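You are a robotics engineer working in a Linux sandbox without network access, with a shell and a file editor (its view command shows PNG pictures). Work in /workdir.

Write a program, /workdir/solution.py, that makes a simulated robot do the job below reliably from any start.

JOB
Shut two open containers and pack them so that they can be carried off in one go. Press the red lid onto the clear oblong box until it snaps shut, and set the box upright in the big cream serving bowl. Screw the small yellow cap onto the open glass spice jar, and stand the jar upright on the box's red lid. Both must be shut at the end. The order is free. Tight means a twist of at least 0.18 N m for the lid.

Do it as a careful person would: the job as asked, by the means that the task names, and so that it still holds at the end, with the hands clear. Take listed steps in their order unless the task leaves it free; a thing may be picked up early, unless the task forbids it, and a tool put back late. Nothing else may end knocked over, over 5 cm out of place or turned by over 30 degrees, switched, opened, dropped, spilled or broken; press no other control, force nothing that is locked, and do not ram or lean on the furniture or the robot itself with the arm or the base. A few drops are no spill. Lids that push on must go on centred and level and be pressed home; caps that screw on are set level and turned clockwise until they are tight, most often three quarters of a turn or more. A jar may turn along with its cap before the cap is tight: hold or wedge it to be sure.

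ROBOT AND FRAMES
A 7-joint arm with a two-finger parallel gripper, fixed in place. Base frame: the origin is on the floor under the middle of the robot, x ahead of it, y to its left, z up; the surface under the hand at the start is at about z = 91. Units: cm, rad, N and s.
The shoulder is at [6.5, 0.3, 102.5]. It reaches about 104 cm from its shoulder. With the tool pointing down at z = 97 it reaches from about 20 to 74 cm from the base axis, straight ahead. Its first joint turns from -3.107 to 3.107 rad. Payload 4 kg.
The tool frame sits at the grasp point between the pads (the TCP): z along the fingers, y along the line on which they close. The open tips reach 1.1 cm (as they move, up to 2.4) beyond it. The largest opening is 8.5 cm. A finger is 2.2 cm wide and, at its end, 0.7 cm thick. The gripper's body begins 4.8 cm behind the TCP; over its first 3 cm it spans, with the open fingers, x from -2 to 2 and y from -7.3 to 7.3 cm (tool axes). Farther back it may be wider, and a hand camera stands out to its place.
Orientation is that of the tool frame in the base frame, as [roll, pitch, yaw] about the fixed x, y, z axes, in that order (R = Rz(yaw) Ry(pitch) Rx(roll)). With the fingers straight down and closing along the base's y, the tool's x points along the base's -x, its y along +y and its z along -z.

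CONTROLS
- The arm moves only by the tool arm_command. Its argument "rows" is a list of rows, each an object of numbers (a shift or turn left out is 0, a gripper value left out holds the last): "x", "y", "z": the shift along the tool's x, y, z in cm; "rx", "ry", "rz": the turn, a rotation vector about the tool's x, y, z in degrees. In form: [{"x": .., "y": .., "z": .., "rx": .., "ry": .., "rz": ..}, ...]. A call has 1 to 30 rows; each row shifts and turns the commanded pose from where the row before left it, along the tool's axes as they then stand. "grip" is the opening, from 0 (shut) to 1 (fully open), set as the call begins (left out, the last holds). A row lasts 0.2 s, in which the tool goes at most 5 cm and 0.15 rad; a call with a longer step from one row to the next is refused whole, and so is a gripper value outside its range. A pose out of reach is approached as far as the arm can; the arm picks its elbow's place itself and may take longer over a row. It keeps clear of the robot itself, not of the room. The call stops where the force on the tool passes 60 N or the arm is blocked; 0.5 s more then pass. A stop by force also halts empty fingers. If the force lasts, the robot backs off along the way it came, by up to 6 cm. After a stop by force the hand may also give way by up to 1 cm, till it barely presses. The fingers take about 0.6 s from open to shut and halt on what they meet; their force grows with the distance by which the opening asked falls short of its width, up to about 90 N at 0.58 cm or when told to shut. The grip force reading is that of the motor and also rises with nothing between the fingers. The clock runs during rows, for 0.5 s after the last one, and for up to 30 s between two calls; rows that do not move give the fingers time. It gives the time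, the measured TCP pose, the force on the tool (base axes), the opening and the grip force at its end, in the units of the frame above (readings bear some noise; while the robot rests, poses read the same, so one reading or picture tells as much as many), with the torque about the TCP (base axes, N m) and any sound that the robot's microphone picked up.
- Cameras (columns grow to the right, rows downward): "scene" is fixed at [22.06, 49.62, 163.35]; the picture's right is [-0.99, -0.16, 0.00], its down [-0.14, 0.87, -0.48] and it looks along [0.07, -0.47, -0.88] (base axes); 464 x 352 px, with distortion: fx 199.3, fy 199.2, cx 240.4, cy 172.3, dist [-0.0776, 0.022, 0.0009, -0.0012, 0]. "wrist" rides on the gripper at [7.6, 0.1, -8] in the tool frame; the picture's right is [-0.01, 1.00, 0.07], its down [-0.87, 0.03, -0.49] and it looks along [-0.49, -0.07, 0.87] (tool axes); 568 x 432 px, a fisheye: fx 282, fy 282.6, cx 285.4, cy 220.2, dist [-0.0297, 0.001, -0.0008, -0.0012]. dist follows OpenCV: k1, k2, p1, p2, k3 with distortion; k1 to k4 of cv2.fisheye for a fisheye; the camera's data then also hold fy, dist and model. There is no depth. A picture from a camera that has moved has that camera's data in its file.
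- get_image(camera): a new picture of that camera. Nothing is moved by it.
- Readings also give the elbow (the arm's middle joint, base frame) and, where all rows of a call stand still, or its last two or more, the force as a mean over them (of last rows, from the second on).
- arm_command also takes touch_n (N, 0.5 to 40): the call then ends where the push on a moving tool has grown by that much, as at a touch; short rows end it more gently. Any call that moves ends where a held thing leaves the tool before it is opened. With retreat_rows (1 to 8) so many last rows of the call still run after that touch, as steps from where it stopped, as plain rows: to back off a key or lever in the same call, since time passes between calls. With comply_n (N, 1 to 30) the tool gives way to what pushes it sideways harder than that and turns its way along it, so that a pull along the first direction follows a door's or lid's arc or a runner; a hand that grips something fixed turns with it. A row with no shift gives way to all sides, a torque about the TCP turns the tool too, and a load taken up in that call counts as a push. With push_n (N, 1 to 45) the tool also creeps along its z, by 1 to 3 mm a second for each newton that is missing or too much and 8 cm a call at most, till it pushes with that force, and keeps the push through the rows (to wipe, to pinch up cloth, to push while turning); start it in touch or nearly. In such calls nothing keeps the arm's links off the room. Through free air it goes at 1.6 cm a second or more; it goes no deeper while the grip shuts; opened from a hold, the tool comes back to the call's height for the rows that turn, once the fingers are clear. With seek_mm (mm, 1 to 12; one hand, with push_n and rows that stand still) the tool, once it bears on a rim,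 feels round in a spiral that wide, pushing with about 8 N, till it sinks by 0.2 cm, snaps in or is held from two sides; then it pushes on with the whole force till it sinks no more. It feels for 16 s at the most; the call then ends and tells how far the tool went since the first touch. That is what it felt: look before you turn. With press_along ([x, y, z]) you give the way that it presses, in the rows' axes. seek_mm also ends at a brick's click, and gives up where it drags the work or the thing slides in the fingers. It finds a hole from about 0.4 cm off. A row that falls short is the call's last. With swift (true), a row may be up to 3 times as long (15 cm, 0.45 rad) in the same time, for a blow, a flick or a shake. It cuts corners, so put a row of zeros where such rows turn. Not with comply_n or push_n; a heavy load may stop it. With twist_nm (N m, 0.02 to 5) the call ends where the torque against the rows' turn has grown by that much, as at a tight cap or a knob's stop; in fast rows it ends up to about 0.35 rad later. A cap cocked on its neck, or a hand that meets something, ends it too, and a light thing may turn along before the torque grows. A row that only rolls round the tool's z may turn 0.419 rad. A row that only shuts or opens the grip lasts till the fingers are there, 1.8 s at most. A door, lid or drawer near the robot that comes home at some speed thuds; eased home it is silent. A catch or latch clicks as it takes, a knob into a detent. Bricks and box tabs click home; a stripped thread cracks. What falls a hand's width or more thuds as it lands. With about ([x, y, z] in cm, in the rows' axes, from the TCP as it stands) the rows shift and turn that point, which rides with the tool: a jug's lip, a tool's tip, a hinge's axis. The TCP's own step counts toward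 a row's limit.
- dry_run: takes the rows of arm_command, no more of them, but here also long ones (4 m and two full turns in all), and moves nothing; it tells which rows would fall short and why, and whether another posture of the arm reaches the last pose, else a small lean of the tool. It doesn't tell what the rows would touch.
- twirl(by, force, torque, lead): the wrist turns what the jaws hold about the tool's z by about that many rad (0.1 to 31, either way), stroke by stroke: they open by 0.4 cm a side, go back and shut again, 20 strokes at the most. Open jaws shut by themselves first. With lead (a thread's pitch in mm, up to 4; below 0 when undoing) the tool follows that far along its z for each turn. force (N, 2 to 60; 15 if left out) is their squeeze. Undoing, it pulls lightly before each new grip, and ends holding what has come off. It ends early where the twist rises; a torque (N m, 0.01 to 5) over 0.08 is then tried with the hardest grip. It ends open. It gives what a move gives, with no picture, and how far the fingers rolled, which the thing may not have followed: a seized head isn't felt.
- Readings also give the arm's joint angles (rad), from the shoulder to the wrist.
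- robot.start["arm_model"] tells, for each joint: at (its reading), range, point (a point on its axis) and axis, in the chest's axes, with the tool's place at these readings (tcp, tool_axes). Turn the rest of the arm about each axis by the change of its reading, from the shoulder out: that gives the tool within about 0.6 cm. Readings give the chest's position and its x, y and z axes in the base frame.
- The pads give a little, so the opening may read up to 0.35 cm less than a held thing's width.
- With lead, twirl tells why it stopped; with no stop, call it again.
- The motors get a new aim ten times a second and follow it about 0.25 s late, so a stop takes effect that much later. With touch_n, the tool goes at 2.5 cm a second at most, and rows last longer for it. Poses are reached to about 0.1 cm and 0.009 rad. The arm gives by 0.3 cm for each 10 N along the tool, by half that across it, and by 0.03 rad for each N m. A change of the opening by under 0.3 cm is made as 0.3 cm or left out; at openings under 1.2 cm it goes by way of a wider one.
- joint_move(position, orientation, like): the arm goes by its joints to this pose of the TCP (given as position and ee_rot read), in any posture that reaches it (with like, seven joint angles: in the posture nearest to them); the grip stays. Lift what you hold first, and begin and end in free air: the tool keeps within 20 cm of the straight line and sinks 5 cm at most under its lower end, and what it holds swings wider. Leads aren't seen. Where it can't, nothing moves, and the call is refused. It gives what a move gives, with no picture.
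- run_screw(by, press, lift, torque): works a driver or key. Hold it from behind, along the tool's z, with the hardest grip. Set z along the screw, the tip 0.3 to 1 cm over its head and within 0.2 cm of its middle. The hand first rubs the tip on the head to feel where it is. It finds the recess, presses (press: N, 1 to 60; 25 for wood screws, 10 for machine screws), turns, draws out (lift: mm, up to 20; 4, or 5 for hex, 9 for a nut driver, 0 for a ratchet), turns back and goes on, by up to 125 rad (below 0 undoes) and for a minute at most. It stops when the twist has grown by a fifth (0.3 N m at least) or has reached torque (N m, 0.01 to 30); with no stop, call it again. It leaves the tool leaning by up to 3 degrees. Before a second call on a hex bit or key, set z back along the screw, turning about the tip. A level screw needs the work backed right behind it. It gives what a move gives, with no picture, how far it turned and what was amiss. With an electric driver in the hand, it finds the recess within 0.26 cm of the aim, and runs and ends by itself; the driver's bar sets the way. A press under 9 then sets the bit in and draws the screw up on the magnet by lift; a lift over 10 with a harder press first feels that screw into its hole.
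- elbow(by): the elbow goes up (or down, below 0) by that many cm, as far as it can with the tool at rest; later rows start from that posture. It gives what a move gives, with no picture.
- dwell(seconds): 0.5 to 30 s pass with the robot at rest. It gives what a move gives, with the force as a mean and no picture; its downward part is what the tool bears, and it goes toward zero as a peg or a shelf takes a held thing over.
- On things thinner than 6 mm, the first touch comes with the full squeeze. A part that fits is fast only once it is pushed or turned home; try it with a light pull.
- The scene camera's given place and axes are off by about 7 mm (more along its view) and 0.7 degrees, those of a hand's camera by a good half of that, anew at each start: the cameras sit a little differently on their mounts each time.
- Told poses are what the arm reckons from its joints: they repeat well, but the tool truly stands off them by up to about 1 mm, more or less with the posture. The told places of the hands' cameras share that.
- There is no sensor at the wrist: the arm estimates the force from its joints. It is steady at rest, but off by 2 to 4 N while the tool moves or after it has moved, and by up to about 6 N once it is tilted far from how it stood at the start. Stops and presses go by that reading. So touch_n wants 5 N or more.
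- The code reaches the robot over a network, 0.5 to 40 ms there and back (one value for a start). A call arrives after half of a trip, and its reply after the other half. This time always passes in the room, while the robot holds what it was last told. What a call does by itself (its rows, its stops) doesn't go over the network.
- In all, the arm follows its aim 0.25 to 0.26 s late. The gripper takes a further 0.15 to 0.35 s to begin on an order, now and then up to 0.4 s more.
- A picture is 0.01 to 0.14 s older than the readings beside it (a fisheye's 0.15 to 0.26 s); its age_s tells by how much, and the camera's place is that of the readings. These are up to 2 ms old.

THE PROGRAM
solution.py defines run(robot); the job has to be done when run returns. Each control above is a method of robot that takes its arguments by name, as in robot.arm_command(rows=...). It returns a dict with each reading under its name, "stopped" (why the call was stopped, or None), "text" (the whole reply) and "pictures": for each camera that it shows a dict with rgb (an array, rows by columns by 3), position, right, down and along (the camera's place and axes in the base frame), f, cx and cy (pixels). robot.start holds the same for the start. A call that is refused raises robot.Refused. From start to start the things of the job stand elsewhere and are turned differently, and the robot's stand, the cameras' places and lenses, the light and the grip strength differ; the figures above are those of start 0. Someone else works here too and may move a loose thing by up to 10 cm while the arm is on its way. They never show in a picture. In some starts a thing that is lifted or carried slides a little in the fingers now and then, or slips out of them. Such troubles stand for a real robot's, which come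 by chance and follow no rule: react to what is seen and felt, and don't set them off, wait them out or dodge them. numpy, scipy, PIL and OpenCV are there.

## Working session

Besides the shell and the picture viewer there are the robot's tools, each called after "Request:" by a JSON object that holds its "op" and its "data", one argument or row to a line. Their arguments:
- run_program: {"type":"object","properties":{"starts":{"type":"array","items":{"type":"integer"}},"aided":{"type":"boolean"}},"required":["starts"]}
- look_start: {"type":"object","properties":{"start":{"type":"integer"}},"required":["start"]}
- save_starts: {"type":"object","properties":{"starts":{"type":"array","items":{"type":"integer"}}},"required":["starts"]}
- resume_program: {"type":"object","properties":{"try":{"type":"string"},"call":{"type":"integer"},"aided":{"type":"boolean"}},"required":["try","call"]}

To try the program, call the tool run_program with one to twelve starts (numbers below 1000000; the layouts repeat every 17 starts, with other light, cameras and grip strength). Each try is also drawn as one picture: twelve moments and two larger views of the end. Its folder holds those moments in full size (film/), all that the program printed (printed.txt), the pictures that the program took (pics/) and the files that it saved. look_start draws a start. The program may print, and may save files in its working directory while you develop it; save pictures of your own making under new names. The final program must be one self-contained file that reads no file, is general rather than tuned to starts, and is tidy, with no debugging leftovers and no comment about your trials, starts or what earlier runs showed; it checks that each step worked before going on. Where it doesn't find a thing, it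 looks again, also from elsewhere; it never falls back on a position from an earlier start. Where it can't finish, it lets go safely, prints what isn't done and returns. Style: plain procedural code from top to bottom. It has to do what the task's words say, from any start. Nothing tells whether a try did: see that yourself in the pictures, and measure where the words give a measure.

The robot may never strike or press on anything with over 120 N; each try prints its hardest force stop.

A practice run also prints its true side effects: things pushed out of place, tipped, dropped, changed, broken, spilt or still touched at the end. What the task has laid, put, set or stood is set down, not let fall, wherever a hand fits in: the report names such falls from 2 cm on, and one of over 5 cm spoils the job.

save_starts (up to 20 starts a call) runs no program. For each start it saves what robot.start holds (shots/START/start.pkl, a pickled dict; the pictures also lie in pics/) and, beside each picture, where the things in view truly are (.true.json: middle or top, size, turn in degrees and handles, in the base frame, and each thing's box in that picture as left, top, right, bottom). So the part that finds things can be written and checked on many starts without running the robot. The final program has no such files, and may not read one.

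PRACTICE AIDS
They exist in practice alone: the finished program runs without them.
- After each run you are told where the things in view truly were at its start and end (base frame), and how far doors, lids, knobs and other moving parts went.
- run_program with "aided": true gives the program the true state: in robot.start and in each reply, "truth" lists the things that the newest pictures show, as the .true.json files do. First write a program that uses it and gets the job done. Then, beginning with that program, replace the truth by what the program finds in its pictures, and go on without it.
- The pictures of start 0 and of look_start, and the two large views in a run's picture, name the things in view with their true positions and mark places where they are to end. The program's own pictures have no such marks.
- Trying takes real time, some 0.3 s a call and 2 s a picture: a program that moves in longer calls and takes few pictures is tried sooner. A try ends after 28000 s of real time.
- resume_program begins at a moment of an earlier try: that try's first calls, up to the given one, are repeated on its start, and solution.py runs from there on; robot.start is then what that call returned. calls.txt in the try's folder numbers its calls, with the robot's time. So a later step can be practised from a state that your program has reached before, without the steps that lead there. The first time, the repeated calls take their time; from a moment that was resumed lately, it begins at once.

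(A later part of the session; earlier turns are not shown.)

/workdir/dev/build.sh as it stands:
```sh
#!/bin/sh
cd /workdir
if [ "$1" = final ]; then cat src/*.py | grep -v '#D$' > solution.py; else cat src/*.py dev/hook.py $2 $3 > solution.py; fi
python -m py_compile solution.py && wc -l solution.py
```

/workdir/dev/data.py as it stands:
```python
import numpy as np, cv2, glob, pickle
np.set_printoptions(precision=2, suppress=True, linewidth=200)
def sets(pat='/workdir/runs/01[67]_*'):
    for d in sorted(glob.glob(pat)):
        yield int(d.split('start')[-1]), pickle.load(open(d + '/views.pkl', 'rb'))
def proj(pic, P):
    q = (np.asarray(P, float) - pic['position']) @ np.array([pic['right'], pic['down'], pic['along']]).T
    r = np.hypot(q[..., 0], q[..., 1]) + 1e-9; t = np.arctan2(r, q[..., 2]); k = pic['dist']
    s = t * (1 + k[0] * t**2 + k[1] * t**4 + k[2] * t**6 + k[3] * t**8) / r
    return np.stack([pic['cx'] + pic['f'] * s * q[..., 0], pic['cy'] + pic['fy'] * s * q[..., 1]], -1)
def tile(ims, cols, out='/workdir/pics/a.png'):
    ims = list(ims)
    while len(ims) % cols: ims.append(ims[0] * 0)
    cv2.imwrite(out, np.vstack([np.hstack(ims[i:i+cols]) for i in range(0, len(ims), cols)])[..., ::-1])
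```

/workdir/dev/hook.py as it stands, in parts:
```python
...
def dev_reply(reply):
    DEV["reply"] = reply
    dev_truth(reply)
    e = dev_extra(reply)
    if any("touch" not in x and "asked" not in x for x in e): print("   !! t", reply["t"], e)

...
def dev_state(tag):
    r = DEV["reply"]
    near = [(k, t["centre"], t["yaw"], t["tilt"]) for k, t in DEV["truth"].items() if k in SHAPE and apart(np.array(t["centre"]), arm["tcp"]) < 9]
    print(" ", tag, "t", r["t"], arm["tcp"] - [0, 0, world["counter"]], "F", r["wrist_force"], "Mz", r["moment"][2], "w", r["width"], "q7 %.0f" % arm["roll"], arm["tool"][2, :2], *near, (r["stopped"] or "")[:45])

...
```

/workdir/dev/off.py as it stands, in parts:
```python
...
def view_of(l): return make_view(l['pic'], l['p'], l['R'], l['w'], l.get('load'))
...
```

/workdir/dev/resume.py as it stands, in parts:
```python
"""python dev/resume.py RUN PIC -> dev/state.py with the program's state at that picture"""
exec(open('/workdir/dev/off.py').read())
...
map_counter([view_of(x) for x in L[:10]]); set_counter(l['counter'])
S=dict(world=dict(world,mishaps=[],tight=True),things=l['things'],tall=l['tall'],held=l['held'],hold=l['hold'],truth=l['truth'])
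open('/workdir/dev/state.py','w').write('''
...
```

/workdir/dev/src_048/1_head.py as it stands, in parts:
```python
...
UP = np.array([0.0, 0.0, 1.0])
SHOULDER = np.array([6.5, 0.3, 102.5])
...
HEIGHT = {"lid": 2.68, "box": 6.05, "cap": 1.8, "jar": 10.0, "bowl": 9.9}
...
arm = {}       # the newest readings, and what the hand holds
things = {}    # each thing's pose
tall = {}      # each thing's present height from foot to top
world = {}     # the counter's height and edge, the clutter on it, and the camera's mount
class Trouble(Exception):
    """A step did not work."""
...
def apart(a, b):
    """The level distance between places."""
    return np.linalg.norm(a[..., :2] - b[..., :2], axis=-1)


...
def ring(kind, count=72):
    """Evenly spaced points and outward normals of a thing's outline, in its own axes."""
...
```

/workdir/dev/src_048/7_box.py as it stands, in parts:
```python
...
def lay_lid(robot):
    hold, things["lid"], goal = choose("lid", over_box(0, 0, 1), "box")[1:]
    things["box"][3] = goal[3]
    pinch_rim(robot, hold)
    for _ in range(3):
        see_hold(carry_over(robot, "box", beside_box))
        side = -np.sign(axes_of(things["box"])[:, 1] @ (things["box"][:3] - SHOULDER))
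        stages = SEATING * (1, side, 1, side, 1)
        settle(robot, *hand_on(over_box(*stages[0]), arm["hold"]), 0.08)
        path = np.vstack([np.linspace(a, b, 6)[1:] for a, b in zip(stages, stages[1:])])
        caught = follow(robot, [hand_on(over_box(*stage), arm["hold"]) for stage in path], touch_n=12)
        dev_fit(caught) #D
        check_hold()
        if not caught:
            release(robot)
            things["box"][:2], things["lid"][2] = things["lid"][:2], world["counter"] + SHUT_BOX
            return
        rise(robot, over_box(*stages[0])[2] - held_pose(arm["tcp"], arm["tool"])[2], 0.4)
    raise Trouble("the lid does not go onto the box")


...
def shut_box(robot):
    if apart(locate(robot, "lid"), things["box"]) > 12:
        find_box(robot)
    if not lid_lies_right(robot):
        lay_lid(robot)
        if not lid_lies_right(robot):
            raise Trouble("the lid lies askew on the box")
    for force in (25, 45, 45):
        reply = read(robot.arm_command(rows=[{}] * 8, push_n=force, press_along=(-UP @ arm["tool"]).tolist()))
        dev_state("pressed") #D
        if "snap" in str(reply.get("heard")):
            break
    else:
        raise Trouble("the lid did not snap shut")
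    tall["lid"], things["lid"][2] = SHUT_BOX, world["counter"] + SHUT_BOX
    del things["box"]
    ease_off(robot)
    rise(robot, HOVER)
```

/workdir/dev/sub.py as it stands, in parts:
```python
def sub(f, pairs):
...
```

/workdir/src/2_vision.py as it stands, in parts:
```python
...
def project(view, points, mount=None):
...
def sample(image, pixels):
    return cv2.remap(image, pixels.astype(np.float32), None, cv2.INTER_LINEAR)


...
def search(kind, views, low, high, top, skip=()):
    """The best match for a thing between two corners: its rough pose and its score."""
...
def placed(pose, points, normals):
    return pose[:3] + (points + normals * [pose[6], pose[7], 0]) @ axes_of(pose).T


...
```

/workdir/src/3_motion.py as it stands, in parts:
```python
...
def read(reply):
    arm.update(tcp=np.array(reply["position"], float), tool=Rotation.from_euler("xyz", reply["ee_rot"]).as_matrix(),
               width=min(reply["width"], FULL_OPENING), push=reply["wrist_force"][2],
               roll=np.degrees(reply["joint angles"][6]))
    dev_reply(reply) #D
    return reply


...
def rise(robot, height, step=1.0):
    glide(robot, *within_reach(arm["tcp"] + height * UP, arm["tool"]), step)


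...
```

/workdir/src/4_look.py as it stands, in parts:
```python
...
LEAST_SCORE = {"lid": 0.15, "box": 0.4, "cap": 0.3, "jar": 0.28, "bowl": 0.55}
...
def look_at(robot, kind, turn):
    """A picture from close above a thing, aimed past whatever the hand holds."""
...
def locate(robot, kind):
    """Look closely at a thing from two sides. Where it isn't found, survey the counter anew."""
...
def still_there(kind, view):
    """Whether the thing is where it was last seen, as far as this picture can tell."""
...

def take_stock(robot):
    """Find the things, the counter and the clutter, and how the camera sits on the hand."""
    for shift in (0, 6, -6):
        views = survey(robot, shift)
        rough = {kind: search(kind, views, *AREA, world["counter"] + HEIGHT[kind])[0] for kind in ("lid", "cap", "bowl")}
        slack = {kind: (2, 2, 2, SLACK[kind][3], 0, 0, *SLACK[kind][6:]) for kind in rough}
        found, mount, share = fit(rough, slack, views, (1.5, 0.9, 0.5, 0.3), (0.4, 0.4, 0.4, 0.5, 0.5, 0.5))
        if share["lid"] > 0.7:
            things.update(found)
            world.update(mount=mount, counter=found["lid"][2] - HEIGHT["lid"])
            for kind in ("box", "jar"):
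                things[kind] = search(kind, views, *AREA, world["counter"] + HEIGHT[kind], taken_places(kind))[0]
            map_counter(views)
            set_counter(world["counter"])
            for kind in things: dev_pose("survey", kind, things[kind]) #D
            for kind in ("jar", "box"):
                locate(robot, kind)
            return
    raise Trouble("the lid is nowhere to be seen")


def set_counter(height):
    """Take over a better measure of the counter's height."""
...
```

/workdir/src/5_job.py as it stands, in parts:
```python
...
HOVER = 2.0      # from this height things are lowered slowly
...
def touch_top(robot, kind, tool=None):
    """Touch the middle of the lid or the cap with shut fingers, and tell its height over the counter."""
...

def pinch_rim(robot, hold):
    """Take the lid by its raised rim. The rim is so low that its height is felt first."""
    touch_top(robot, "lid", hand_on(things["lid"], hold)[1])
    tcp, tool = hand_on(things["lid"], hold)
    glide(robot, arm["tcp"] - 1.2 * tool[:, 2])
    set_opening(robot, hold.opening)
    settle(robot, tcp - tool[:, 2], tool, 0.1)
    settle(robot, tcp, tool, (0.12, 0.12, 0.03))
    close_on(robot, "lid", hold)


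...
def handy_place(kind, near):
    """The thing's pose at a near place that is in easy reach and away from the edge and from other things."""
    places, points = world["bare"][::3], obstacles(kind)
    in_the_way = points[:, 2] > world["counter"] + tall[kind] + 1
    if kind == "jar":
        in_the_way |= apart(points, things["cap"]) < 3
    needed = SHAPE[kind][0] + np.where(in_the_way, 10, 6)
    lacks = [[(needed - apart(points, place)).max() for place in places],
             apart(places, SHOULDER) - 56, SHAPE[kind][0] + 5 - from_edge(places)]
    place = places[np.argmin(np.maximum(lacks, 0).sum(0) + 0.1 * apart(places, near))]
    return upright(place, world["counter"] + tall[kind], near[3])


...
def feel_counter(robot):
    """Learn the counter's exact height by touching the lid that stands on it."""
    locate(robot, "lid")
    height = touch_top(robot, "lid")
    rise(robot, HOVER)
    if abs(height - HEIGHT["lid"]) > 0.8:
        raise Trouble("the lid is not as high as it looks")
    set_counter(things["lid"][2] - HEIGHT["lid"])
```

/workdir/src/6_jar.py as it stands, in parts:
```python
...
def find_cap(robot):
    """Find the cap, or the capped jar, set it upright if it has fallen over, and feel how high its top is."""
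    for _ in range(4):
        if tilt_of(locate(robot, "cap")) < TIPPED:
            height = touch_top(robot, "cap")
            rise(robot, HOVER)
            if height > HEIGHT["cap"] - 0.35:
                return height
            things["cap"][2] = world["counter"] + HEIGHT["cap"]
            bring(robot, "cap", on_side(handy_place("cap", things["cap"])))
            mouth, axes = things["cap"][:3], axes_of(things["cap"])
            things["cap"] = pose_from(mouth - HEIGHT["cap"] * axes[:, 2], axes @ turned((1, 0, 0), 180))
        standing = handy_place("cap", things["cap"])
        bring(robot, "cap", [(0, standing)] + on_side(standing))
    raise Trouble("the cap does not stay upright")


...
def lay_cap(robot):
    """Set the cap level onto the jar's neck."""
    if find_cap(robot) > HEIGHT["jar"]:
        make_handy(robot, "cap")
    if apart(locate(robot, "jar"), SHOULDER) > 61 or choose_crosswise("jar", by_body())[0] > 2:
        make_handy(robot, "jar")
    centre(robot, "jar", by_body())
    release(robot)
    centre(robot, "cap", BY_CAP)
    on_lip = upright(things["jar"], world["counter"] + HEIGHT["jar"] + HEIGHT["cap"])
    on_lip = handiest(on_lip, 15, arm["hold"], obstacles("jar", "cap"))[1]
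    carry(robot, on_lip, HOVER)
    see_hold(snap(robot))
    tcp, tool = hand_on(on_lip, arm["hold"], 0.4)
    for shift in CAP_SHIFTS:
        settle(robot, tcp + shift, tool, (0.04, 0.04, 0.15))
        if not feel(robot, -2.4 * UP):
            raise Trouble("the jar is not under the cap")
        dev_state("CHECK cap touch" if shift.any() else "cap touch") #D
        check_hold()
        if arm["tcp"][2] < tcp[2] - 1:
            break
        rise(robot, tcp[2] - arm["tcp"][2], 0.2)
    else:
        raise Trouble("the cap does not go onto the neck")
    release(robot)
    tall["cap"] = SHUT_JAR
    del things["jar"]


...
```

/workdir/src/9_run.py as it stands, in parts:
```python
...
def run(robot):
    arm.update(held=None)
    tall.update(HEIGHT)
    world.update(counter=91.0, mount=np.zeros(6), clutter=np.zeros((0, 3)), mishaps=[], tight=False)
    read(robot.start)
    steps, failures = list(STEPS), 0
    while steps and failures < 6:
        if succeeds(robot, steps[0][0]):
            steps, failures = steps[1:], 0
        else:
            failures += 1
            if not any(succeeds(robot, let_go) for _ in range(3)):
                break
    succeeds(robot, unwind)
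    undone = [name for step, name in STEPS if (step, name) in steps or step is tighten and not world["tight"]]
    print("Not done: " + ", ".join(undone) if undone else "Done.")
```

```bash
cd /workdir && grep -h -m1 "touch lid" runs/04[4589]*/log.txt runs/055*/log.txt | awk '{printf "%s ", $3}'; echo; cat > dev/t8.py <<'E'
exec(open('/workdir/dev/off.py').read())
from collections import Counter
C=Counter()
for pat in sys.argv[1:]:
  for d in sorted(glob.glob('/workdir/runs/'+pat)):
    L=pickle.load(open(d+'/views.pkl','rb')); world.update(clutter=np.zeros((0,3)))
    for i,l in enumerate(L):
        if i<14 or 'survey' in l['stack']: continue
        world.update(mount=l['mount'],counter=l['counter']); things.clear(); things.update(l['things']); tall.update(l['tall']); arm['held']=l['held']
        v=view_of(l)
        for k,p in things.items():
            if k==l['held'] or k not in l['truth']: continue
            vis=sample(v['open'],project(v,placed(p,*ring(k,24)))[None]).mean(); steep=apart(v['eye'],p)/(v['eye'][2]-p[2])
            if vis<0.7 or not 0<steep<1.3: continue
            moved=apart(np.array(l['truth'][k]['centre']),p)
            s=search(k,[v],p[:2]-1.5,p[:2]+1.6,p[2])[1]
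            C[k,moved>2.5,steep<0.85,s>LEAST_SCORE[k]]+=1
            if moved>2.5: print(d[-8:],i+1,k,'moved %.1f steep %.2f score %.2f'%(moved,steep,s))
for k in sorted(C): print(k[0],'moved' if k[1] else 'still','steep' if k[2] else 'flat','seen' if k[3] else 'MISSED',C[k])
E
export OMP_NUM_THREADS=1; (python dev/t8.py '055*' > /tmp/a.txt & python dev/t8.py '049_start1[124]' '048*' > /tmp/b.txt; wait); cat /tmp/a.txt /tmp/b.txt
```

```text
2.43 2.85 2.95 2.24 2.72 3.07 2.58 2.33 2.39 2.81 2.25 2.54 2.68 2.76 2.05 2.60 2.32 2.22 2.42 2.66 2.78 3.05 2.25 2.35 2.25 2.97 2.70 2.84 1.84 2.23 2.61 
_start16 39 cap moved 3.5 steep 0.21 score 0.47
_start16 40 cap moved 3.5 steep 0.20 score 0.42
_start21 20 box moved 9.4 steep 0.44 score 0.07
_start21 23 box moved 6.8 steep 0.49 score 0.09
_start21 24 box moved 6.8 steep 0.63 score 0.07
_start21 28 box moved 6.8 steep 0.47 score 0.07
_start21 29 box moved 6.8 steep 0.53 score 0.09
_start21 31 box moved 6.8 steep 0.48 score 0.08
_start21 32 box moved 6.8 steep 0.53 score 0.11
_start21 33 box moved 6.8 steep 0.17 score 0.09
_start21 34 box moved 6.8 steep 0.17 score 0.06
_start21 45 box moved 50.5 steep 0.51 score 0.25
_start21 46 box moved 50.5 steep 0.51 score 0.34
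bowl still flat seen 1
bowl still steep MISSED 1
bowl still steep seen 28
box still flat MISSED 12
box still flat seen 5
box still steep MISSED 29
box still steep seen 45
box moved steep MISSED 11
cap still flat seen 20
cap still steep MISSED 2
cap still steep seen 121
cap moved steep seen 2
jar still flat seen 3
jar still steep seen 37
lid still flat seen 10
lid still steep seen 84
_start12 33 box moved 5.5 steep 0.17 score 0.16
_start12 34 box moved 5.5 steep 0.17 score 0.22
bowl still steep MISSED 1
bowl still steep seen 35
box still flat MISSED 11
box still flat seen 6
box still steep MISSED 11
box still steep seen 51
box moved steep MISSED 2
cap still flat seen 15
cap still steep MISSED 1
cap still steep seen 131
jar still flat seen 5
jar still steep seen 44
lid still flat seen 8
lid still steep seen 83
```

```bash
cd /workdir && cat > /tmp/e.py <<'E'
import sys; sys.path.insert(0,'/workdir/dev')
from sub import sub
sub('src/3_motion.py', [
 ('''    dev_reply(reply) #D''','''    world["snapped"] |= "snap" in str(reply.get("heard"))
    dev_reply(reply) #D'''),
])
sub('src/4_look.py', [
 ('def take_stock(','''def look_round(robot, *kinds):
    """Make sure that these things have not been moved into the way."""
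    for kind in kinds:
        if not still_there(kind, look_at(robot, kind, 0)):
            locate(robot, kind)


def take_stock('''),
])
sub('src/5_job.py', [
 (('''    height = touch_top(robot, "lid")
    rise(robot, HOVER)
    if abs(height''',''),'''    for _ in range(4):
        error = touch_top(robot, "lid") - HEIGHT["lid"]
        rise(robot, HOVER)
        set_counter(world["counter"] + error)
        if abs(error) < 0.12:
            return
    raise Trouble("no two measures of the lid's height agree")
'''),
 ('np.where(in_the_way, 10, 6)','np.where(in_the_way, 9, 5)'),
 ('apart(places, SHOULDER) - 56,','apart(places, SHOULDER) - 57,'),
 ('0.1 * apart(places, near))]','0.25 * apart(places, near))]'),
 ('np.maximum(lacks, 0).sum(0)','(np.maximum(lacks, 0) ** 2).sum(0) / 2'),
])
sub('src/6_jar.py', [
 ('''    if apart(locate(robot, "jar"), SHOULDER) > 61 or choose''','''    locate(robot, "jar")
    look_round(robot, "bowl", "lid", "box")
    if apart(things["jar"], SHOULDER) > 61 or choose'''),
])
sub('src/7_box.py', [
 ('''    pinch_rim(robot, hold)
    for _ in range(3):''','''    pinch_rim(robot, hold)
    world["snapped"] = False
    for _ in range(3):'''),
 ('if not caught:','if world["snapped"] or not caught:'),
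 (('''        reply = read(robot.arm_command(rows=[{}] * 8''','''            break
    else:
        raise Trouble("the lid did not'''),'''        read(robot.arm_command(rows=[{}] * 8, push_n=force, press_along=(-UP @ arm["tool"]).tolist()))
        dev_state("pressed") #D
        if world["snapped"]:
'''),
])
sub('src/9_run.py', [('tight=False)','snapped=False, tight=False)')])
sub('dev/resume.py', [('tight=True','snapped=False,tight=True')])
E
python /tmp/e.py && dev/build.sh dev; grep -h "heard" runs/04[89]*/log.txt runs/055*/log.txt | grep -o "heard: [a-z ,]*" | sort | uniq -c; grep -h -A1 "heard: snap" runs/04[89]*/log.txt runs/055*/log.txt | grep -E "pressed|touch" | cut -c1-80;  grep -B6 -A6 "SLID cap \[-5" runs/055_start16/log.txt | cut -c1-220
```

```text
1518 solution.py
     16 heard: snap
  pressed t 503.1 [ 64.29 -10.96   8.72] F [-5.1, 2.2, 25.3] Mz 0.01 w 0.0 q7 5 
  pressed t 492.8 [53.89  7.79  8.7 ] F [-7.4, -4.6, 25.9] Mz 0.09 w 0.0 q7 -13 
  pressed t 504.9 [60.52 -2.94  8.69] F [-9.5, 0.7, 44.9] Mz 0.01 w 0.0 q7 4 ('b
  pressed t 500.9 [60.82 -0.86  8.67] F [-9.6, -1.0, 45.8] Mz 0.16 w 0.0 q7 -6 (
  pressed t 662.4 [53.33 11.98  8.71] F [-4.5, -2.6, 25.7] Mz 0.17 w 0.0 q7 3 ('
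  pressed t 494.9 [59.16 -3.97  8.68] F [-8.0, 0.8, 45.5] Mz 0.1 w 0.0 q7 7 ('bo
  pressed t 486.0 [49.94  3.76  8.7 ] F [-5.0, -3.1, 24.0] Mz 0.15 w 0.0 q7 -7 (
  pressed t 494.7 [49.95 12.11  8.7 ] F [-7.5, -1.3, 45.0] Mz 0.04 w 0.0 q7 1 ('
  pressed t 620.1 [55.71  5.22  8.73] F [-6.6, 0.4, 46.2] Mz -0.25 w 0.0 q7 -4 (
  pressed t 480.2 [55.22  5.81  8.7 ] F [-1.7, -2.3, 25.7] Mz 0.13 w 0.0 q7 -4 (
  pressed t 468.8 [63.94  1.49  8.71] F [-3.2, -2.2, 24.7] Mz 0.05 w 0.0 q7 -2 [
  pressed t 497.7 [51.9   8.36  8.72] F [-5.2, 0.4, 24.6] Mz 0.04 w 0.0 q7 3 [ 0
  pressed t 597.4 [54.68  8.93  8.69] F [-7.6, -2.3, 24.5] Mz -0.13 w 0.0 q7 0 [
  pressed t 488.5 [50.03 12.17  8.68] F [-6.2, -1.4, 46.2] Mz 0.02 w 0.0 q7 -2 [
  pressed t 477.2 [60.22 -1.16  8.69] F [-11.1, 1.4, 45.5] Mz 0.07 w 0.0 q7 -1 [
  touch lid 6.85 t 489.3 [45.01  3.58  8.82] F [0.0, 0.7, 0.3] Mz -0.05 w 0.0 q7
  released t 398.4 [54.94  4.88  9.98] F [-1.4, -0.8, 1.1] Mz -0.08 w 2.99 q7 -6 [-0. -0.] ('box', [55.1, 8.8, 94.0], 179.0, 0) 
   spot box 0.67
 #37 refine share 0.96 box [54.99  8.71 97.  ] err [-0.11 -0.09 -0.    0.49] [ 0.    0.   -0.05  0.01] tilt 0
   choose wedging [0.0, 0.0, 0.1, 0.1, 0.2, 0.2, 0.4, 0.3, 0.3, 0.3, 0.7, 0.4]
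 #38 refine share 0.97 cap [ 62.18  -7.12 101.31] err [ 0.16 -0.09  0.01 -0.  ] [ 0.    0.   -0.02 -0.03] tilt 0
   gripped cap 3.93 3.93 20.1
   SLID cap [-5.94  3.62  6.33] tilt 7 t 425.6 w 3.77
   !! t 425.6 ['stopped in row 12: the held thing left the tool; the commanded pose is now the measured one']
TROUBLE tighten stopped in row 12: the held thing left the tool; the commanded pose is now the measured one
  trouble t 425.6 [57.74  3.11 19.35] F [-0.9, 0.4, 2.5] Mz -0.15 w 3.77 q7 80 [0.5 0. ] ('box', [55.1, 8.8, 94.0], 179.0, 0) ('jar', [60.1, 0.7, 96.1], -175.0, 7) ('cap', [60.6, 0.6, 100.5], 92.0, 7) stopped in row 12: 
   SLID cap [-0.34 -1.04 -0.11] tilt 0 t 427.1 w 3.77
   spot cap 0.99
   tumbled cap [ 59.52   0.75 100.48 -79.14   0.71 111.56] 0.51 2325
```

Request:
{"op": "run_program", "data": {
  "starts": [21,22,24,25,26,27,28,29,30,31],
  "aided": true
}}

```text
start 21: the program ran to its end; ended at 717 s after 323 calls; force stops 1, the hardest at 60 N; side effects: none; picture: runs/056_start21/film.png
truly, at the start (base frame, cm): food box middle [60.2, -2.5, 93.8], turned 91.0 degrees; cumin jar middle [70.2, -5.9, 95.8], turned 1.0 degrees; lid middle [42.8, 30.0, 92.6], turned -102.0 degrees; lid middle [50.8, -14.2, 91.7], turned -104.0 degrees; pepper mill head middle [66.2, 19.3, 105.1], turned to 0.0 degrees (shut 0.0, open 360.0); pepper mill middle [66.2, 19.3, 96.7], turned -122.0 degrees; salt shaker middle [72.0, 10.1, 95.2], turned -100.0 degrees
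truly, at the end (base frame, cm): food box middle [47.3, -40.4, 96.2], turned -45.0 degrees; cumin jar middle [47.6, -40.3, 104.6], turned 89.0 degrees; lid middle [47.4, -40.4, 99.1], turned 135.0 degrees; lid middle [47.7, -40.3, 109.0], turned 150.0 degrees; serving bowl middle [47.5, -40.4, 95.8], turned 175.0 degrees
truly, parts that move: pepper mill head turns from 0 (shut) to 360 (open) degrees: 0 at the start, 0 to 0 on the way, 0 at the end; citrus press lever turns from 143 (shut) to 0 (open) degrees: -0 at the start, -0 to -0 on the way, -0 at the end
   MOVED box [60.2, -2.5, 93.8] 91.0 -> [61.5, 4.4, 93.8] 91.0 0 t 132.4 tcp [ 67.69  -3.1  113.25]
CHECK False box truly moved
CHECK twist 0.55 no stop 
   MOVED box [62.5, 4.2, 94.3] 81.0 -> [60.7, 4.3, 94.2] 81.0 6 t 444.3 tcp [ 55.91   4.16 101.08]
CHECK twist 0.48 stopped in row 8: the force on the 
CHECK twist 0.42 no stop 
CHECK twist 0.38 no stop 
   MOVED jar [63.1, -9.4, 96.0] 129.0 -> [65.5, -8.1, 95.8] 125.0 0 t 501.1 tcp [ 62.28  -9.88 101.75]
   MOVED cap [62.1, -10.0, 100.3] -171.0 -> [65.5, -8.1, 100.2] -174.0 0 t 501.1 tcp [ 62.28  -9.88 101.75]
Not done: tighten the cap
end t 717.0 pictures 65 cpu 52

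start 22: the program ran to its end; ended at 703 s after 319 calls; force stops 0; side effects: none; picture: runs/056_start22/film.png
truly, at the start (base frame, cm): food box middle [54.8, 5.7, 94.8], turned -145.0 degrees; serving bowl top [50.1, -36.1, 92.6], turned 98.0 degrees; cumin jar middle [64.6, -15.3, 96.8], turned 79.0 degrees; lid middle [51.0, 25.7, 93.6], turned -66.0 degrees; serving bowl middle [50.1, -36.1, 96.8], turned 98.0 degrees; lid middle [53.9, -9.4, 92.7], turned -78.0 degrees
truly, at the end (base frame, cm): food box middle [50.1, -36.1, 97.2], turned -30.0 degrees; serving bowl top [50.1, -36.1, 92.6], turned 98.0 degrees; cumin jar middle [50.1, -36.0, 105.6], turned -129.0 degrees; lid middle [50.1, -36.2, 100.1], turned -30.0 degrees; lid middle [50.1, -36.0, 110.0], turned 29.0 degrees; serving bowl middle [50.1, -36.1, 96.8], turned 98.0 degrees
truly, parts that move: pepper mill head turns from 0 (shut) to 360 (open) degrees: 0 at the start, 0 to 0 on the way, 0 at the end; kitchen scale tare button slides from 0 (shut) to 2 (open) mm: -0 at the start, -0 to -0 on the way, -0 at the end; citrus press lever turns from 143 (shut) to 0 (open) degrees: -0 at the start, -0 to -0 on the way, -0 at the end
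CHECK twist 0.55 stopped in row 24: the torque grew 
TROUBLE shut_box the lid lies askew on the box
Done.
end t 703.1 pictures 63 cpu 50

start 24: the program ran to its end; ended at 638 s after 288 calls; force stops 0; side effects: none; picture: runs/056_start24/film.png
truly, at the start (base frame, cm): food box middle [44.4, 3.2, 93.2], turned 88.0 degrees; serving bowl top [47.3, -36.0, 91.0], turned 167.0 degrees; cumin jar middle [77.8, -8.2, 95.2], turned 39.0 degrees; lid middle [46.7, 23.1, 92.0], turned -78.0 degrees; lid middle [44.8, -13.4, 91.1], turned -125.0 degrees; salt shaker middle [66.9, 6.3, 94.6], turned -140.0 degrees; pepper mill head middle [66.5, 19.1, 104.5], turned to 0.0 degrees (shut 0.0, open 360.0); serving bowl middle [47.3, -36.0, 95.2], turned 167.0 degrees; pepper mill middle [66.5, 19.1, 96.1], turned -97.0 degrees
truly, at the end (base frame, cm): food box middle [47.2, -36.1, 95.6], turned -46.0 degrees; cumin jar middle [47.4, -35.9, 104.0], turned -164.0 degrees; lid middle [47.2, -36.0, 98.5], turned 134.0 degrees; lid middle [47.4, -35.8, 108.4], turned -12.0 degrees; serving bowl middle [47.3, -36.0, 95.2], turned 167.0 degrees
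truly, parts that move: pepper mill head turns from 0 (shut) to 360 (open) degrees: 0 at the start, 0 to 0 on the way, 0 at the end; citrus press lever turns from 143 (shut) to 0 (open) degrees: -0 at the start, -0 to -0 on the way, -0 at the end
CHECK twist 0.55 stopped in row 4: the torque grew  
Done.
end t 637.8 pictures 60 cpu 46

start 25: the program ran to its end; ended at 664 s after 308 calls; force stops 0; side effects: none; picture: runs/056_start25/film.png
truly, at the start (base frame, cm): food box middle [54.9, 5.1, 94.7], turned 122.0 degrees; serving bowl top [53.9, -28.8, 92.4], turned -19.0 degrees; cumin jar middle [72.9, -4.1, 96.6], turned -131.0 degrees; lid middle [55.3, 24.8, 93.5], turned -90.0 degrees; lid middle [46.5, -6.2, 92.5], turned -113.0 degrees; pepper mill head middle [71.7, 18.4, 105.9], turned to 0.0 degrees (shut 0.0, open 360.0); serving bowl middle [53.9, -28.8, 96.6], turned -19.0 degrees; pepper mill middle [71.7, 18.4, 97.6], turned -135.0 degrees
truly, at the end (base frame, cm): food box middle [53.8, -28.8, 97.1], turned 150.0 degrees; cumin jar middle [54.0, -28.6, 105.4], turned 40.0 degrees; lid middle [53.8, -28.8, 100.0], turned 150.0 degrees; lid middle [54.1, -28.6, 109.9], turned 73.0 degrees; serving bowl middle [53.9, -28.8, 96.6], turned -19.0 degrees
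truly, parts that move: pepper mill head turns from 0 (shut) to 360 (open) degrees: 0 at the start, 0 to 0 on the way, 0 at the end; citrus press lever turns from 143 (shut) to 0 (open) degrees: -0 at the start, -0 to -0 on the way, -0 at the end
   MOVED box [54.9, 5.1, 94.7] 122.0 -> [50.6, 10.9, 94.7] 121.0 0 t 96.5 tcp [ 44.84  -9.04 114.09]
CHECK False box truly moved
CHECK twist 0.55 stopped in row 13: the torque grew 
Done.
end t 663.5 pictures 64 cpu 47

start 26: the program ran to its end; ended at 596 s after 269 calls; force stops 0; side effects: none; picture: runs/056_start26/film.png
truly, at the start (base frame, cm): food box middle [46.9, 2.5, 93.8], turned -9.0 degrees; serving bowl top [47.3, -48.8, 91.6], turned 81.0 degrees; cumin jar middle [60.3, -8.0, 95.8], turned -126.0 degrees; lid middle [48.0, 18.8, 92.6], turned -92.0 degrees; pepper mill head middle [67.2, 9.1, 105.1], turned to 0.0 degrees (shut 0.0, open 360.0); pepper mill middle [67.2, 9.1, 96.7], turned -135.0 degrees; lid middle [49.2, -19.8, 91.7], turned -122.0 degrees; salt shaker middle [75.3, 3.6, 95.2], turned -58.0 degrees; potato masher middle [75.0, 21.8, 93.8], turned 95.0 degrees
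truly, at the end (base frame, cm): food box middle [47.2, -48.8, 96.2], turned -104.0 degrees; cumin jar middle [47.3, -48.9, 104.6], turned 35.0 degrees; lid middle [47.2, -48.8, 99.1], turned 76.0 degrees; lid middle [47.4, -48.9, 109.0], turned 98.0 degrees; serving bowl middle [47.3, -48.8, 95.8], turned 81.0 degrees
truly, parts that move: pepper mill head turns from 0 (shut) to 360 (open) degrees: 0 at the start, 0 to 0 on the way, 0 at the end; citrus press lever turns from 143 (shut) to 0 (open) degrees: -0 at the start, -0 to -0 on the way, -0 at the end; kitchen scale tare button slides from 0 (shut) to 2 (open) mm: -0 at the start, -0 to -0 on the way, -0 at the end
CHECK twist 0.55 stopped in row 3: the torque grew  
Done.
end t 596.4 pictures 57 cpu 44

start 27: the program ran to its end; ended at 717 s after 341 calls; force stops 0; side effects: none; picture: runs/056_start27/film.png
truly, at the start (base frame, cm): food box middle [64.8, -10.9, 93.6], turned 175.0 degrees; serving bowl top [58.4, -37.2, 91.4], turned -97.0 degrees; cumin jar middle [50.2, -4.4, 95.6], turned 64.0 degrees; lid middle [53.7, 17.7, 92.4], turned -64.0 degrees; lid middle [48.6, -18.3, 91.5], turned -56.0 degrees; serving bowl middle [58.4, -37.2, 95.6], turned -97.0 degrees
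truly, at the end (base frame, cm): food box middle [58.3, -37.1, 96.0], turned -165.0 degrees; cumin jar middle [58.4, -37.2, 104.4], turned -161.0 degrees; lid middle [58.3, -37.1, 99.0], turned 15.0 degrees; lid middle [58.4, -37.2, 108.9], turned 123.0 degrees; serving bowl middle [58.4, -37.2, 95.6], turned -97.0 degrees; pepper mill head middle [65.3, 7.3, 104.9], turned to 0.0 degrees (shut 0.0, open 360.0); pepper mill middle [65.3, 7.3, 96.6], turned -73.0 degrees; salt shaker middle [73.4, -0.5, 95.0], turned -121.0 degrees
truly, parts that move: pepper mill head turns from 0 (shut) to 360 (open) degrees: 0 at the start, 0 to 0 on the way, 0 at the end; citrus press lever turns from 143 (shut) to 0 (open) degrees: -0 at the start, -0 to -0 on the way, -0 at the end
CHECK False box truly unmoved
CHECK twist 0.55 stopped in row 19: the torque grew 
TROUBLE stow_jar the arm fell short of its aim
TROUBLE stow_jar the arm fell short of its aim
TROUBLE stow_jar the arm fell short of its aim
TROUBLE stow_jar the arm fell short of its aim
TROUBLE stow_jar the arm fell short of its aim
TROUBLE stow_jar the arm fell short of its aim
Not done: stand the jar on the box
end t 716.6 pictures 62 cpu 49

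start 28: the program ran to its end; ended at 795 s after 362 calls; force stops 0; side effects: none; picture: runs/056_start28/film.png
truly, at the start (base frame, cm): food box middle [53.8, 12.4, 93.2], turned 17.0 degrees; serving bowl top [60.0, -31.8, 91.0], turned -79.0 degrees; cumin jar middle [78.0, -8.5, 95.2], turned -99.0 degrees; lid middle [57.8, 32.8, 92.0], turned -88.0 degrees; lid middle [55.6, -5.8, 91.1], turned -128.0 degrees; pepper mill head middle [68.4, 18.9, 104.5], turned to 0.0 degrees (shut 0.0, open 360.0); pepper mill middle [68.4, 18.9, 96.1], turned -42.0 degrees
truly, at the end (base frame, cm): food box middle [54.2, 12.1, 93.2], turned 12.0 degrees; serving bowl top [60.0, -31.8, 91.0], turned -79.0 degrees; cumin jar middle [64.1, 3.1, 95.2], turned 26.0 degrees; lid middle [68.4, 33.0, 92.4], turned -84.0 degrees; pepper mill head middle [68.4, 18.9, 104.5], turned to -0.0 degrees (shut 0.0, open 360.0); lid middle [64.1, 3.1, 99.6], turned -176.0 degrees; pepper mill middle [68.4, 18.9, 96.1], turned -42.0 degrees; potato masher middle [74.0, 36.9, 93.2], turned 104.0 degrees; salt shaker middle [79.5, 11.2, 94.6], turned -91.0 degrees
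truly, parts that move: pepper mill head turns from 0 (shut) to 360 (open) degrees: 0 at the start, 0 to 0 on the way, -0 at the end; citrus press lever turns from 143 (shut) to 0 (open) degrees: -0 at the start, -0 to -0 on the way, -0 at the end
   SLID jar [0.05 0.03 1.23] tilt 0 t 172.5 w 4.16
TROUBLE lay_cap stopped in row 8: the held thing left the tool; the commanded pose is now the measured one
CHECK twist 0.55 stopped in row 30: the torque grew 
   SLID lid [ 1.32 11.56  9.52] tilt 171 t 542.8 w 1.08
TROUBLE shut_box stopped in row 8: the held thing left the tool; the commanded pose is now the measured one
   SLID lid [ 0.44 -0.19  0.09] tilt 170 t 544.3 w 1.04
CHECK tilted lid [68.11 32.58 93.82] 9 {'name': 'lid', 'centre': [67.9, 32.9, 92.5], 'size': [17.0, 9.8, 1.7], 'yaw': -84.0, 'tilt': 170, 'foot_top_z': [90.0, 94.9]}
CHECK tilted lid [68.3 32.6 93.8] 12 {'name': 'lid', 'centre': [67.9, 32.9, 92.5], 'size': [17.0, 9.8, 1.7], 'yaw': -84.0, 'tilt': 170, 'foot_top_z': [90.0, 94.9]}
TROUBLE shut_box the arm fell short of its aim
CHECK tilted lid [68.32 32.61 93.82] 12 {'name': 'lid', 'centre': [67.9, 32.9, 92.5], 'size': [17.0, 9.8, 1.7], 'yaw': -84.0, 'tilt': 170, 'foot_top_z': [90.0, 94.9]}
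TROUBLE shut_box the arm fell short of its aim
CHECK tilted lid [67.98 32.59 93.54] 9 {'name': 'lid', 'centre': [67.9, 32.9, 92.5], 'size': [17.0, 9.8, 1.7], 'yaw': -84.0, 'tilt': 170, 'foot_top_z': [90.0, 94.9]}
TROUBLE shut_box the lid slipped out of the fingers
CHECK tilted lid [68.37 32.68 93.08] 10 {'name': 'lid', 'centre': [68.2, 32.9, 92.5], 'size': [17.0, 9.8, 1.7], 'yaw': -85.0, 'tilt': 170, 'foot_top_z': [90.0, 94.9]}
TROUBLE shut_box the lid slipped out of the fingers
CHECK tilted lid [68.61 32.65 93.99] 9 {'name': 'lid', 'centre': [68.7, 33.0, 92.5], 'size': [17.0, 9.8, 1.7], 'yaw': -86.0, 'tilt': 170, 'foot_top_z': [90.1, 94.9]}
TROUBLE shut_box the lid was not felt
Not done: shut the box, set the box in the bowl, stand the jar on the box
end t 795.2 pictures 75 cpu 65

start 29: the program ran to its end; ended at 675 s after 312 calls; force stops 0; side effects: none; picture: runs/056_start29/film.png
truly, at the start (base frame, cm): food box middle [55.0, 0.2, 93.8], turned 23.0 degrees; serving bowl top [51.0, -44.5, 91.6], turned -107.0 degrees; cumin jar middle [72.7, -15.8, 95.8], turned 95.0 degrees; lid middle [61.4, 20.5, 92.6], turned -120.0 degrees; lid middle [50.5, -13.4, 91.7], turned -125.0 degrees; serving bowl middle [51.0, -44.5, 95.8], turned -107.0 degrees
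truly, at the end (base frame, cm): food box middle [50.8, -44.5, 96.2], turned -29.0 degrees; serving bowl top [51.0, -44.5, 91.6], turned -107.0 degrees; cumin jar middle [51.0, -44.4, 104.6], turned -161.0 degrees; lid middle [50.9, -44.5, 99.1], turned -29.0 degrees; lid middle [51.2, -44.4, 109.0], turned 145.0 degrees; serving bowl middle [51.0, -44.5, 95.8], turned -107.0 degrees
truly, parts that move: pepper mill head turns from 0 (shut) to 360 (open) degrees: 0 at the start, 0 to 0 on the way, 0 at the end; citrus press lever turns from 143 (shut) to 0 (open) degrees: -0 at the start, -0 to -0 on the way, -0 at the end
   MOVED box [55.0, 0.2, 93.8] 23.0 -> [60.3, 0.2, 93.8] 22.0 0 t 290.6 tcp [ 62.97  -8.14 103.79]
CHECK twist 0.55 stopped in row 10: the torque grew 
   SLID cap [ 0.22 -0.05  0.05] tilt 2 t 652.1 w 4.28
Done.
end t 674.7 pictures 63 cpu 46

start 30: the program ran to its end; ended at 595 s after 284 calls; force stops 0; side effects: none; picture: runs/056_start30/film.png
truly, at the start (base frame, cm): food box middle [63.1, 1.2, 93.0], turned -13.0 degrees; serving bowl top [54.7, -30.8, 90.8], turned -1.0 degrees; cumin jar middle [49.7, -0.8, 95.0], turned -105.0 degrees; lid middle [61.8, 21.8, 91.9], turned -68.0 degrees; pepper mill head middle [78.4, 11.2, 104.3], turned to 0.0 degrees (shut 0.0, open 360.0); pepper mill middle [78.4, 11.2, 96.0], turned -96.0 degrees
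truly, at the end (base frame, cm): food box middle [54.6, -30.7, 95.4], turned -31.0 degrees; cumin jar middle [54.6, -30.9, 103.8], turned 86.0 degrees; lid middle [54.6, -30.8, 98.3], turned -30.0 degrees; lid middle [54.6, -31.1, 108.2], turned 48.0 degrees; serving bowl middle [54.7, -30.8, 95.0], turned -1.0 degrees
truly, parts that move: pepper mill head turns from 0 (shut) to 360 (open) degrees: 0 at the start, 0 to 0 on the way, 0 at the end; citrus press lever turns from 143 (shut) to 0 (open) degrees: -0 at the start, -0 to -0 on the way, -0 at the end
CHECK twist 0.55 stopped in row 4: the torque grew  
Done.
end t 595.3 pictures 58 cpu 43

start 31: the program ran to its end; ended at 739 s after 339 calls; force stops 0; side effects: none; picture: runs/056_start31/film.png
truly, at the start (base frame, cm): food box middle [49.2, 3.4, 94.4], turned 76.0 degrees; serving bowl top [48.8, -48.8, 92.1], turned -131.0 degrees; cumin jar middle [67.2, -20.8, 96.3], turned -180.0 degrees; lid middle [56.2, 22.1, 93.2], turned -142.0 degrees; pepper mill head middle [65.9, 8.3, 105.6], turned to 0.0 degrees (shut 0.0, open 360.0); pepper mill middle [65.9, 8.3, 97.3], turned -47.0 degrees; lid middle [52.6, -13.9, 92.2], turned -116.0 degrees; salt shaker middle [69.2, -2.0, 95.7], turned -92.0 degrees
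truly, at the end (base frame, cm): food box middle [48.7, -48.9, 96.8], turned 31.0 degrees; cumin jar middle [48.8, -48.9, 105.2], turned -30.0 degrees; lid middle [48.8, -48.9, 99.7], turned -149.0 degrees; lid middle [48.9, -48.8, 109.6], turned 35.0 degrees; serving bowl middle [48.8, -48.8, 96.3], turned -131.0 degrees
truly, parts that move: pepper mill head turns from 0 (shut) to 360 (open) degrees: 0 at the start, 0 to 0 on the way, 0 at the end; citrus press lever turns from 143 (shut) to 0 (open) degrees: -0 at the start, -0 to -0 on the way, -0 at the end; kitchen scale tare button slides from 0 (shut) to 2 (open) mm: -0 at the start, -0 to -0 on the way, -0 at the end
   SLID jar [-0.21  0.05  0.35] tilt 2 t 168.7 w 4.16
   SLID cap [-0.18 -0.14 -0.02] tilt 1 t 330.8 w 3.92
CHECK twist 0.55 stopped in row 27: the torque grew 
   SLID cap [-0.29  0.04  0.19] tilt 2 t 622.7 w 4.16
CHECK tilted cap [ 49.44 -48.75 109.27] 56 {'name': 'lid', 'centre': [48.9, -48.8, 109.6], 'size': [3.9, 3.9, 1.8], 'yaw': 35.0, 'tilt': 1, 'foot_top_z': [108.7, 110.6]}
TROUBLE stow_jar the jar does not stand on the lid
TROUBLE lost sight of cap {'name': 'lid', 'centre': [48.9, -48.8, 109.6], 'size': [3.9, 3.9, 1.8], 'yaw': 35.0, 'tilt': 1, 'foot_top_z': [108.7, 110.6]}
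Done.
end t 739.4 pictures 75 cpu 64
```

```bash
cd /workdir; rm -rf dev/src_056; cp -r src dev/src_056; awk '/choose wedging/{f=1} f{print} /released/{if(f)exit}' runs/056_start21/log.txt | cut -c1-270; echo; grep -m1 -B4 -A1 "TROUBLE" runs/056_start27/log.txt | cut -c1-220; echo;  grep -m1 -B8 -A2 "SLID lid" runs/056_start28/log.txt | cut -c1-200; echo; grep -B3 -A22 "CHECK tilted" runs/056_start31/log.txt | grep -E "tumbled|refine" | cut -c1-150; echo; grep -m1 -B8 "TROUBLE" runs/056_start22/log.txt | cut -c1-220
```

```text
   choose wedging [644.7, 60.8, 629.9, 67.1, 321.2, 325.0, 307.4, 332.0, 20.3, 742.9, 8.3, 750.4]
 #43 refine share 1.00 cap [ 62.21  -9.89 101.15] err [-0.18  0.11  0.05  0.  ] [ 0.    0.    0.01 -0.  ] tilt 0
   gripped cap 3.89 3.89 20.7
 #44 refine share 1.00 box [61.43  4.38 96.87] err [-0.02  0.07  0.07 -0.1 ] [ 0.    0.   -0.09  0.02] tilt 0
  wedged t 432.4 [57.03  4.57 10.6 ] F [-6.3, -3.6, 41.1] Mz 0.12 w 3.89 q7 1 [0.5  0.16] ('box', [61.8, 4.5, 94.0], 92.0, 3) ('jar', [60.8, 4.6, 96.7], 106.0, 41) ('cap', [57.8, 4.5, 100.0], 169.0, 41) 
CHECK twist 0.55 no stop 
  twisted t 443.3 [57.38  4.08 10.19] F [0.3, -5.9, 31.3] Mz 0.44 w 3.83 q7 -10 [ 0.52 -0.17] ('box', [62.5, 4.2, 94.3], 81.0, 9) ('jar', [61.3, 4.2, 96.5], 84.0, 44) ('cap', [58.2, 4.1, 99.7], 133.0, 44) 
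   MOVED box [62.5, 4.2, 94.3] 81.0 -> [60.7, 4.3, 94.2] 81.0 6 t 444.3 tcp [ 55.91   4.16 101.08]
  wedged t 450.6 [57.05  4.49 10.56] F [-6.5, -3.9, 40.9] Mz 0.07 w 3.83 q7 1 [0.5  0.16] ('box', [61.7, 4.2, 93.9], 79.0, 2) ('jar', [60.8, 4.6, 96.7], 106.0, 42) ('cap', [57.8, 4.4, 100.1], 168.0, 42) 
   !! t 452.5 ['stopped in row 8: the force on the tool passed its limit at 60 N (the readings are from after the stop); the commanded pose is now the measured one']
CHECK twist 0.48 stopped in row 8: the force on the 
  twisted t 452.5 [57.11  4.47 10.12] F [1.4, -1.1, -2.0] Mz -0.02 w 3.83 q7 -1 [0.51 0.09] ('box', [61.8, 4.1, 94.1], 73.0, 5) ('jar', [60.9, 4.6, 96.3], 102.0, 43) ('cap', [57.9, 4.4, 99.6], 161.0, 43) stopped in row 8: the force on the tool passe
  wedged t 456.7 [56.93  4.5   9.91] F [-6.5, -4.9, 40.6] Mz 0.2 w 3.83 q7 0 [0.5  0.16] ('box', [61.6, 4.3, 93.9], 66.0, 2) ('jar', [60.7, 4.6, 96.1], 106.0, 42) ('cap', [57.7, 4.4, 99.4], 168.0, 43) 
CHECK twist 0.42 no stop 
  twisted t 466.0 [57.37  4.28  9.33] F [-1.0, -1.9, 25.9] Mz 0.41 w 3.83 q7 -10 [ 0.53 -0.17] ('box', [62.3, 4.3, 93.8], 48.0, 0) ('jar', [61.4, 4.4, 95.9], 84.0, 47) ('cap', [58.2, 4.3, 98.9], 132.0, 47) 
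  wedged t 473.3 [57.25  4.5   9.2 ] F [-3.9, -2.8, 38.8] Mz 0.14 w 3.83 q7 -2 [0.53 0.16] ('box', [61.8, 4.0, 93.8], 47.0, 0) ('jar', [61.4, 4.6, 95.8], 105.0, 48) ('cap', [58.1, 4.4, 98.8], 167.0, 48) 
CHECK twist 0.38 no stop 
  twisted t 481.0 [57.27  4.34  8.1 ] F [0.1, -1.3, 22.5] Mz 0.4 w 3.83 q7 -10 [ 0.52 -0.18] ('box', [62.5, 4.1, 93.8], 25.0, 0) ('jar', [61.9, 4.2, 95.4], 83.0, 59) ('cap', [58.1, 4.4, 97.7], 122.0, 58) 
  down t 500.0 [62.28 -9.88 10.93] F [-1.2, -0.4, -0.9] Mz 0.07 w 3.83 q7 42 [-0.17  0.  ] ('jar', [63.1, -9.4, 96.0], 129.0, 16) ('cap', [62.1, -10.0, 100.3], -171.0, 16) stopped in row 20: the force on the tool chan
   MOVED jar [63.1, -9.4, 96.0] 129.0 -> [65.5, -8.1, 95.8] 125.0 0 t 501.1 tcp [ 62.28  -9.88 101.75]
   MOVED cap [62.1, -10.0, 100.3] -171.0 -> [65.5, -8.1, 100.2] -174.0 0 t 501.1 tcp [ 62.28  -9.88 101.75]
  released t 502.2 [62.66 -9.58 13.56] F [-0.3, -1.6, -2.3] Mz -0.17 w 5.99 q7 42 [-0.17  0.  ] ('jar', [65.5, -8.1, 95.8], 125.0, 0) ('cap', [65.5, -8.1, 100.2], -174.0, 0) 

 #58 refine share 0.97 cap [ 48.86  -7.04 101.03] err [-0.03 -0.05  0.03 -0.  ] [ 0.    0.   -0.04 -0.03] tilt 0
   gripped cap 4.29 4.29 17.3
   !! t 615.5 ['out of reach, approached as far as the arm can: row 24 (row 24: joint 1 at its end (1 is at the shoulder); short by 1.0 cm and 0.017 rad)']
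   !! t 616.5 ['out of reach, approached as far as the arm can: row 2 (row 2: joint 1 at its end (1 is at the shoulder); short by 1.8 cm and 0.017 rad)']
TROUBLE stow_jar the arm fell short of its aim
  trouble t 616.5 [ 58.22 -33.64  20.22] F [1.9, 2.1, -0.4] Mz -0.14 w 4.29 q7 46 [0.51 0.01] ('box', [58.3, -37.1, 96.0], -165.0, 2) ('jar', [58.1, -33.7, 109.1], -123.0, 0) ('lid', [58.4, -37.2, 99.0], 15.0, 2) ('cap',

   tumbled lid [ 57.79  32.76  91.63 -13.4    1.95 104.81] 0.53 17737
 #47 refine share 1.00 lid [57.84 32.78 92.85] err [-0.02 -0.04 -0.05 -0.29] [-0.18  0.26  0.02 -0.  ] tilt 0
   spot box 0.56
 #49 refine share 0.98 box [54.08 12.04 96.29] err [-0.13 -0.03 -0.01 -0.19] [ 0.    0.    0.06 -0.03] tilt 0
   choose lid [0.1, 0.7, 0.7, 5.4, 1.0, 0.9]
 #50 refine share 1.00 lid [57.84 32.79 92.66] err [-0.01 -0.04 -0.24 -0.3 ] [-0.97  0.18  0.08  0.08] tilt 0
  touch lid 2.67 t 526.5 [57.84 32.8   4.64] F [-0.9, -1.5, 1.4] Mz 0.06 w 0.0 q7 52 [-0.  0.] ('lid', [57.8, 32.8, 92.0], -88.0, 0) stopped in row 26: the force on the tool chan
   gripped lid 1.2 1.2 35.9
   SLID lid [ 1.32 11.56  9.52] tilt 171 t 542.8 w 1.08
   !! t 542.8 ['heard: thud', 'stopped in row 8: the held thing left the tool; the commanded pose is now the measured one']
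TROUBLE shut_box stopped in row 8: the held thing left the tool; the commanded pose is now the measured one

   tumbled cap [ 48.81 -49.09 108.76 133.51   0.99 -17.38] 0.21 656
   tumbled cap [ 48.82 -49.07 108.8   26.94  56.07 -71.47] 0.27 728
   tumbled cap [  49.1   -49.55  107.23 -118.08    0.56 -103.8 ] 0.12 388
   tumbled cap [ 49.03 -49.34 107.96  36.13  55.96 -45.99] 0.19 527
   tumbled cap [ 48.79 -48.99 108.95 135.45   0.9   30.54] 0.34 1131
   tumbled cap [  48.83  -49.01  108.85 -225.98    6.68  -45.98] 0.35 1145
 #75 refine share 0.95 cap [ 48.72 -48.84 110.36] err [ 0.17  0.08 -0.24 -0.  ] [0.   0.   0.   0.04] tilt 1

   gripped lid 1.2 1.21 22.3
 #43 refine share 1.00 box [54.87  5.19 97.88] err [ 0.19  0.25 -0.02  0.33] [0.   0.   0.02 0.03] tilt 0
 #43 in hand share 0.98 lid [ 57.31   1.42 102.13] err [-0.02 -0.01 -0.77 -0.11] [7.51 0.12 0.   0.  ] tilt 8
 #43    expected lid [ 57.23   1.54 102.27] err [-0.01 -0.15 -0.63 -0.03] [8.23 0.   0.   0.  ] tilt 8
   stage False [ 0.08 -0.05  1.34] 1.0 3 box [55.8, 5.1, 94.9] 0 1.21
  released t 477.5 [53.3   8.84 10.5 ] F [-0.6, 0.2, -1.1] Mz -0.02 w 2.52 q7 17 [0.   0.02] ('box', [55.8, 5.1, 94.8], -149.0, 0) ('lid', [55.7, 5.1, 98.2], -149.0, 4) 
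 #44 refine share 1.00 lid [55.48  4.95 98.89] err [ 0.27  0.01 -0.81  0.33] [2.55 3.26 0.13 0.  ] tilt 4
  touch lid 7.32 t 486.5 [55.71  5.18  9.29] F [-0.1, -0.6, 2.2] Mz 0.1 w 0.0 q7 -5 [-0. -0.] ('box', [55.8, 5.1, 94.8], -149.0, 0) ('lid', [55.7, 5.1, 98.2], -149.0, 4) stopped in row 20: the force on the tool chan
TROUBLE shut_box the lid lies askew on the box
```

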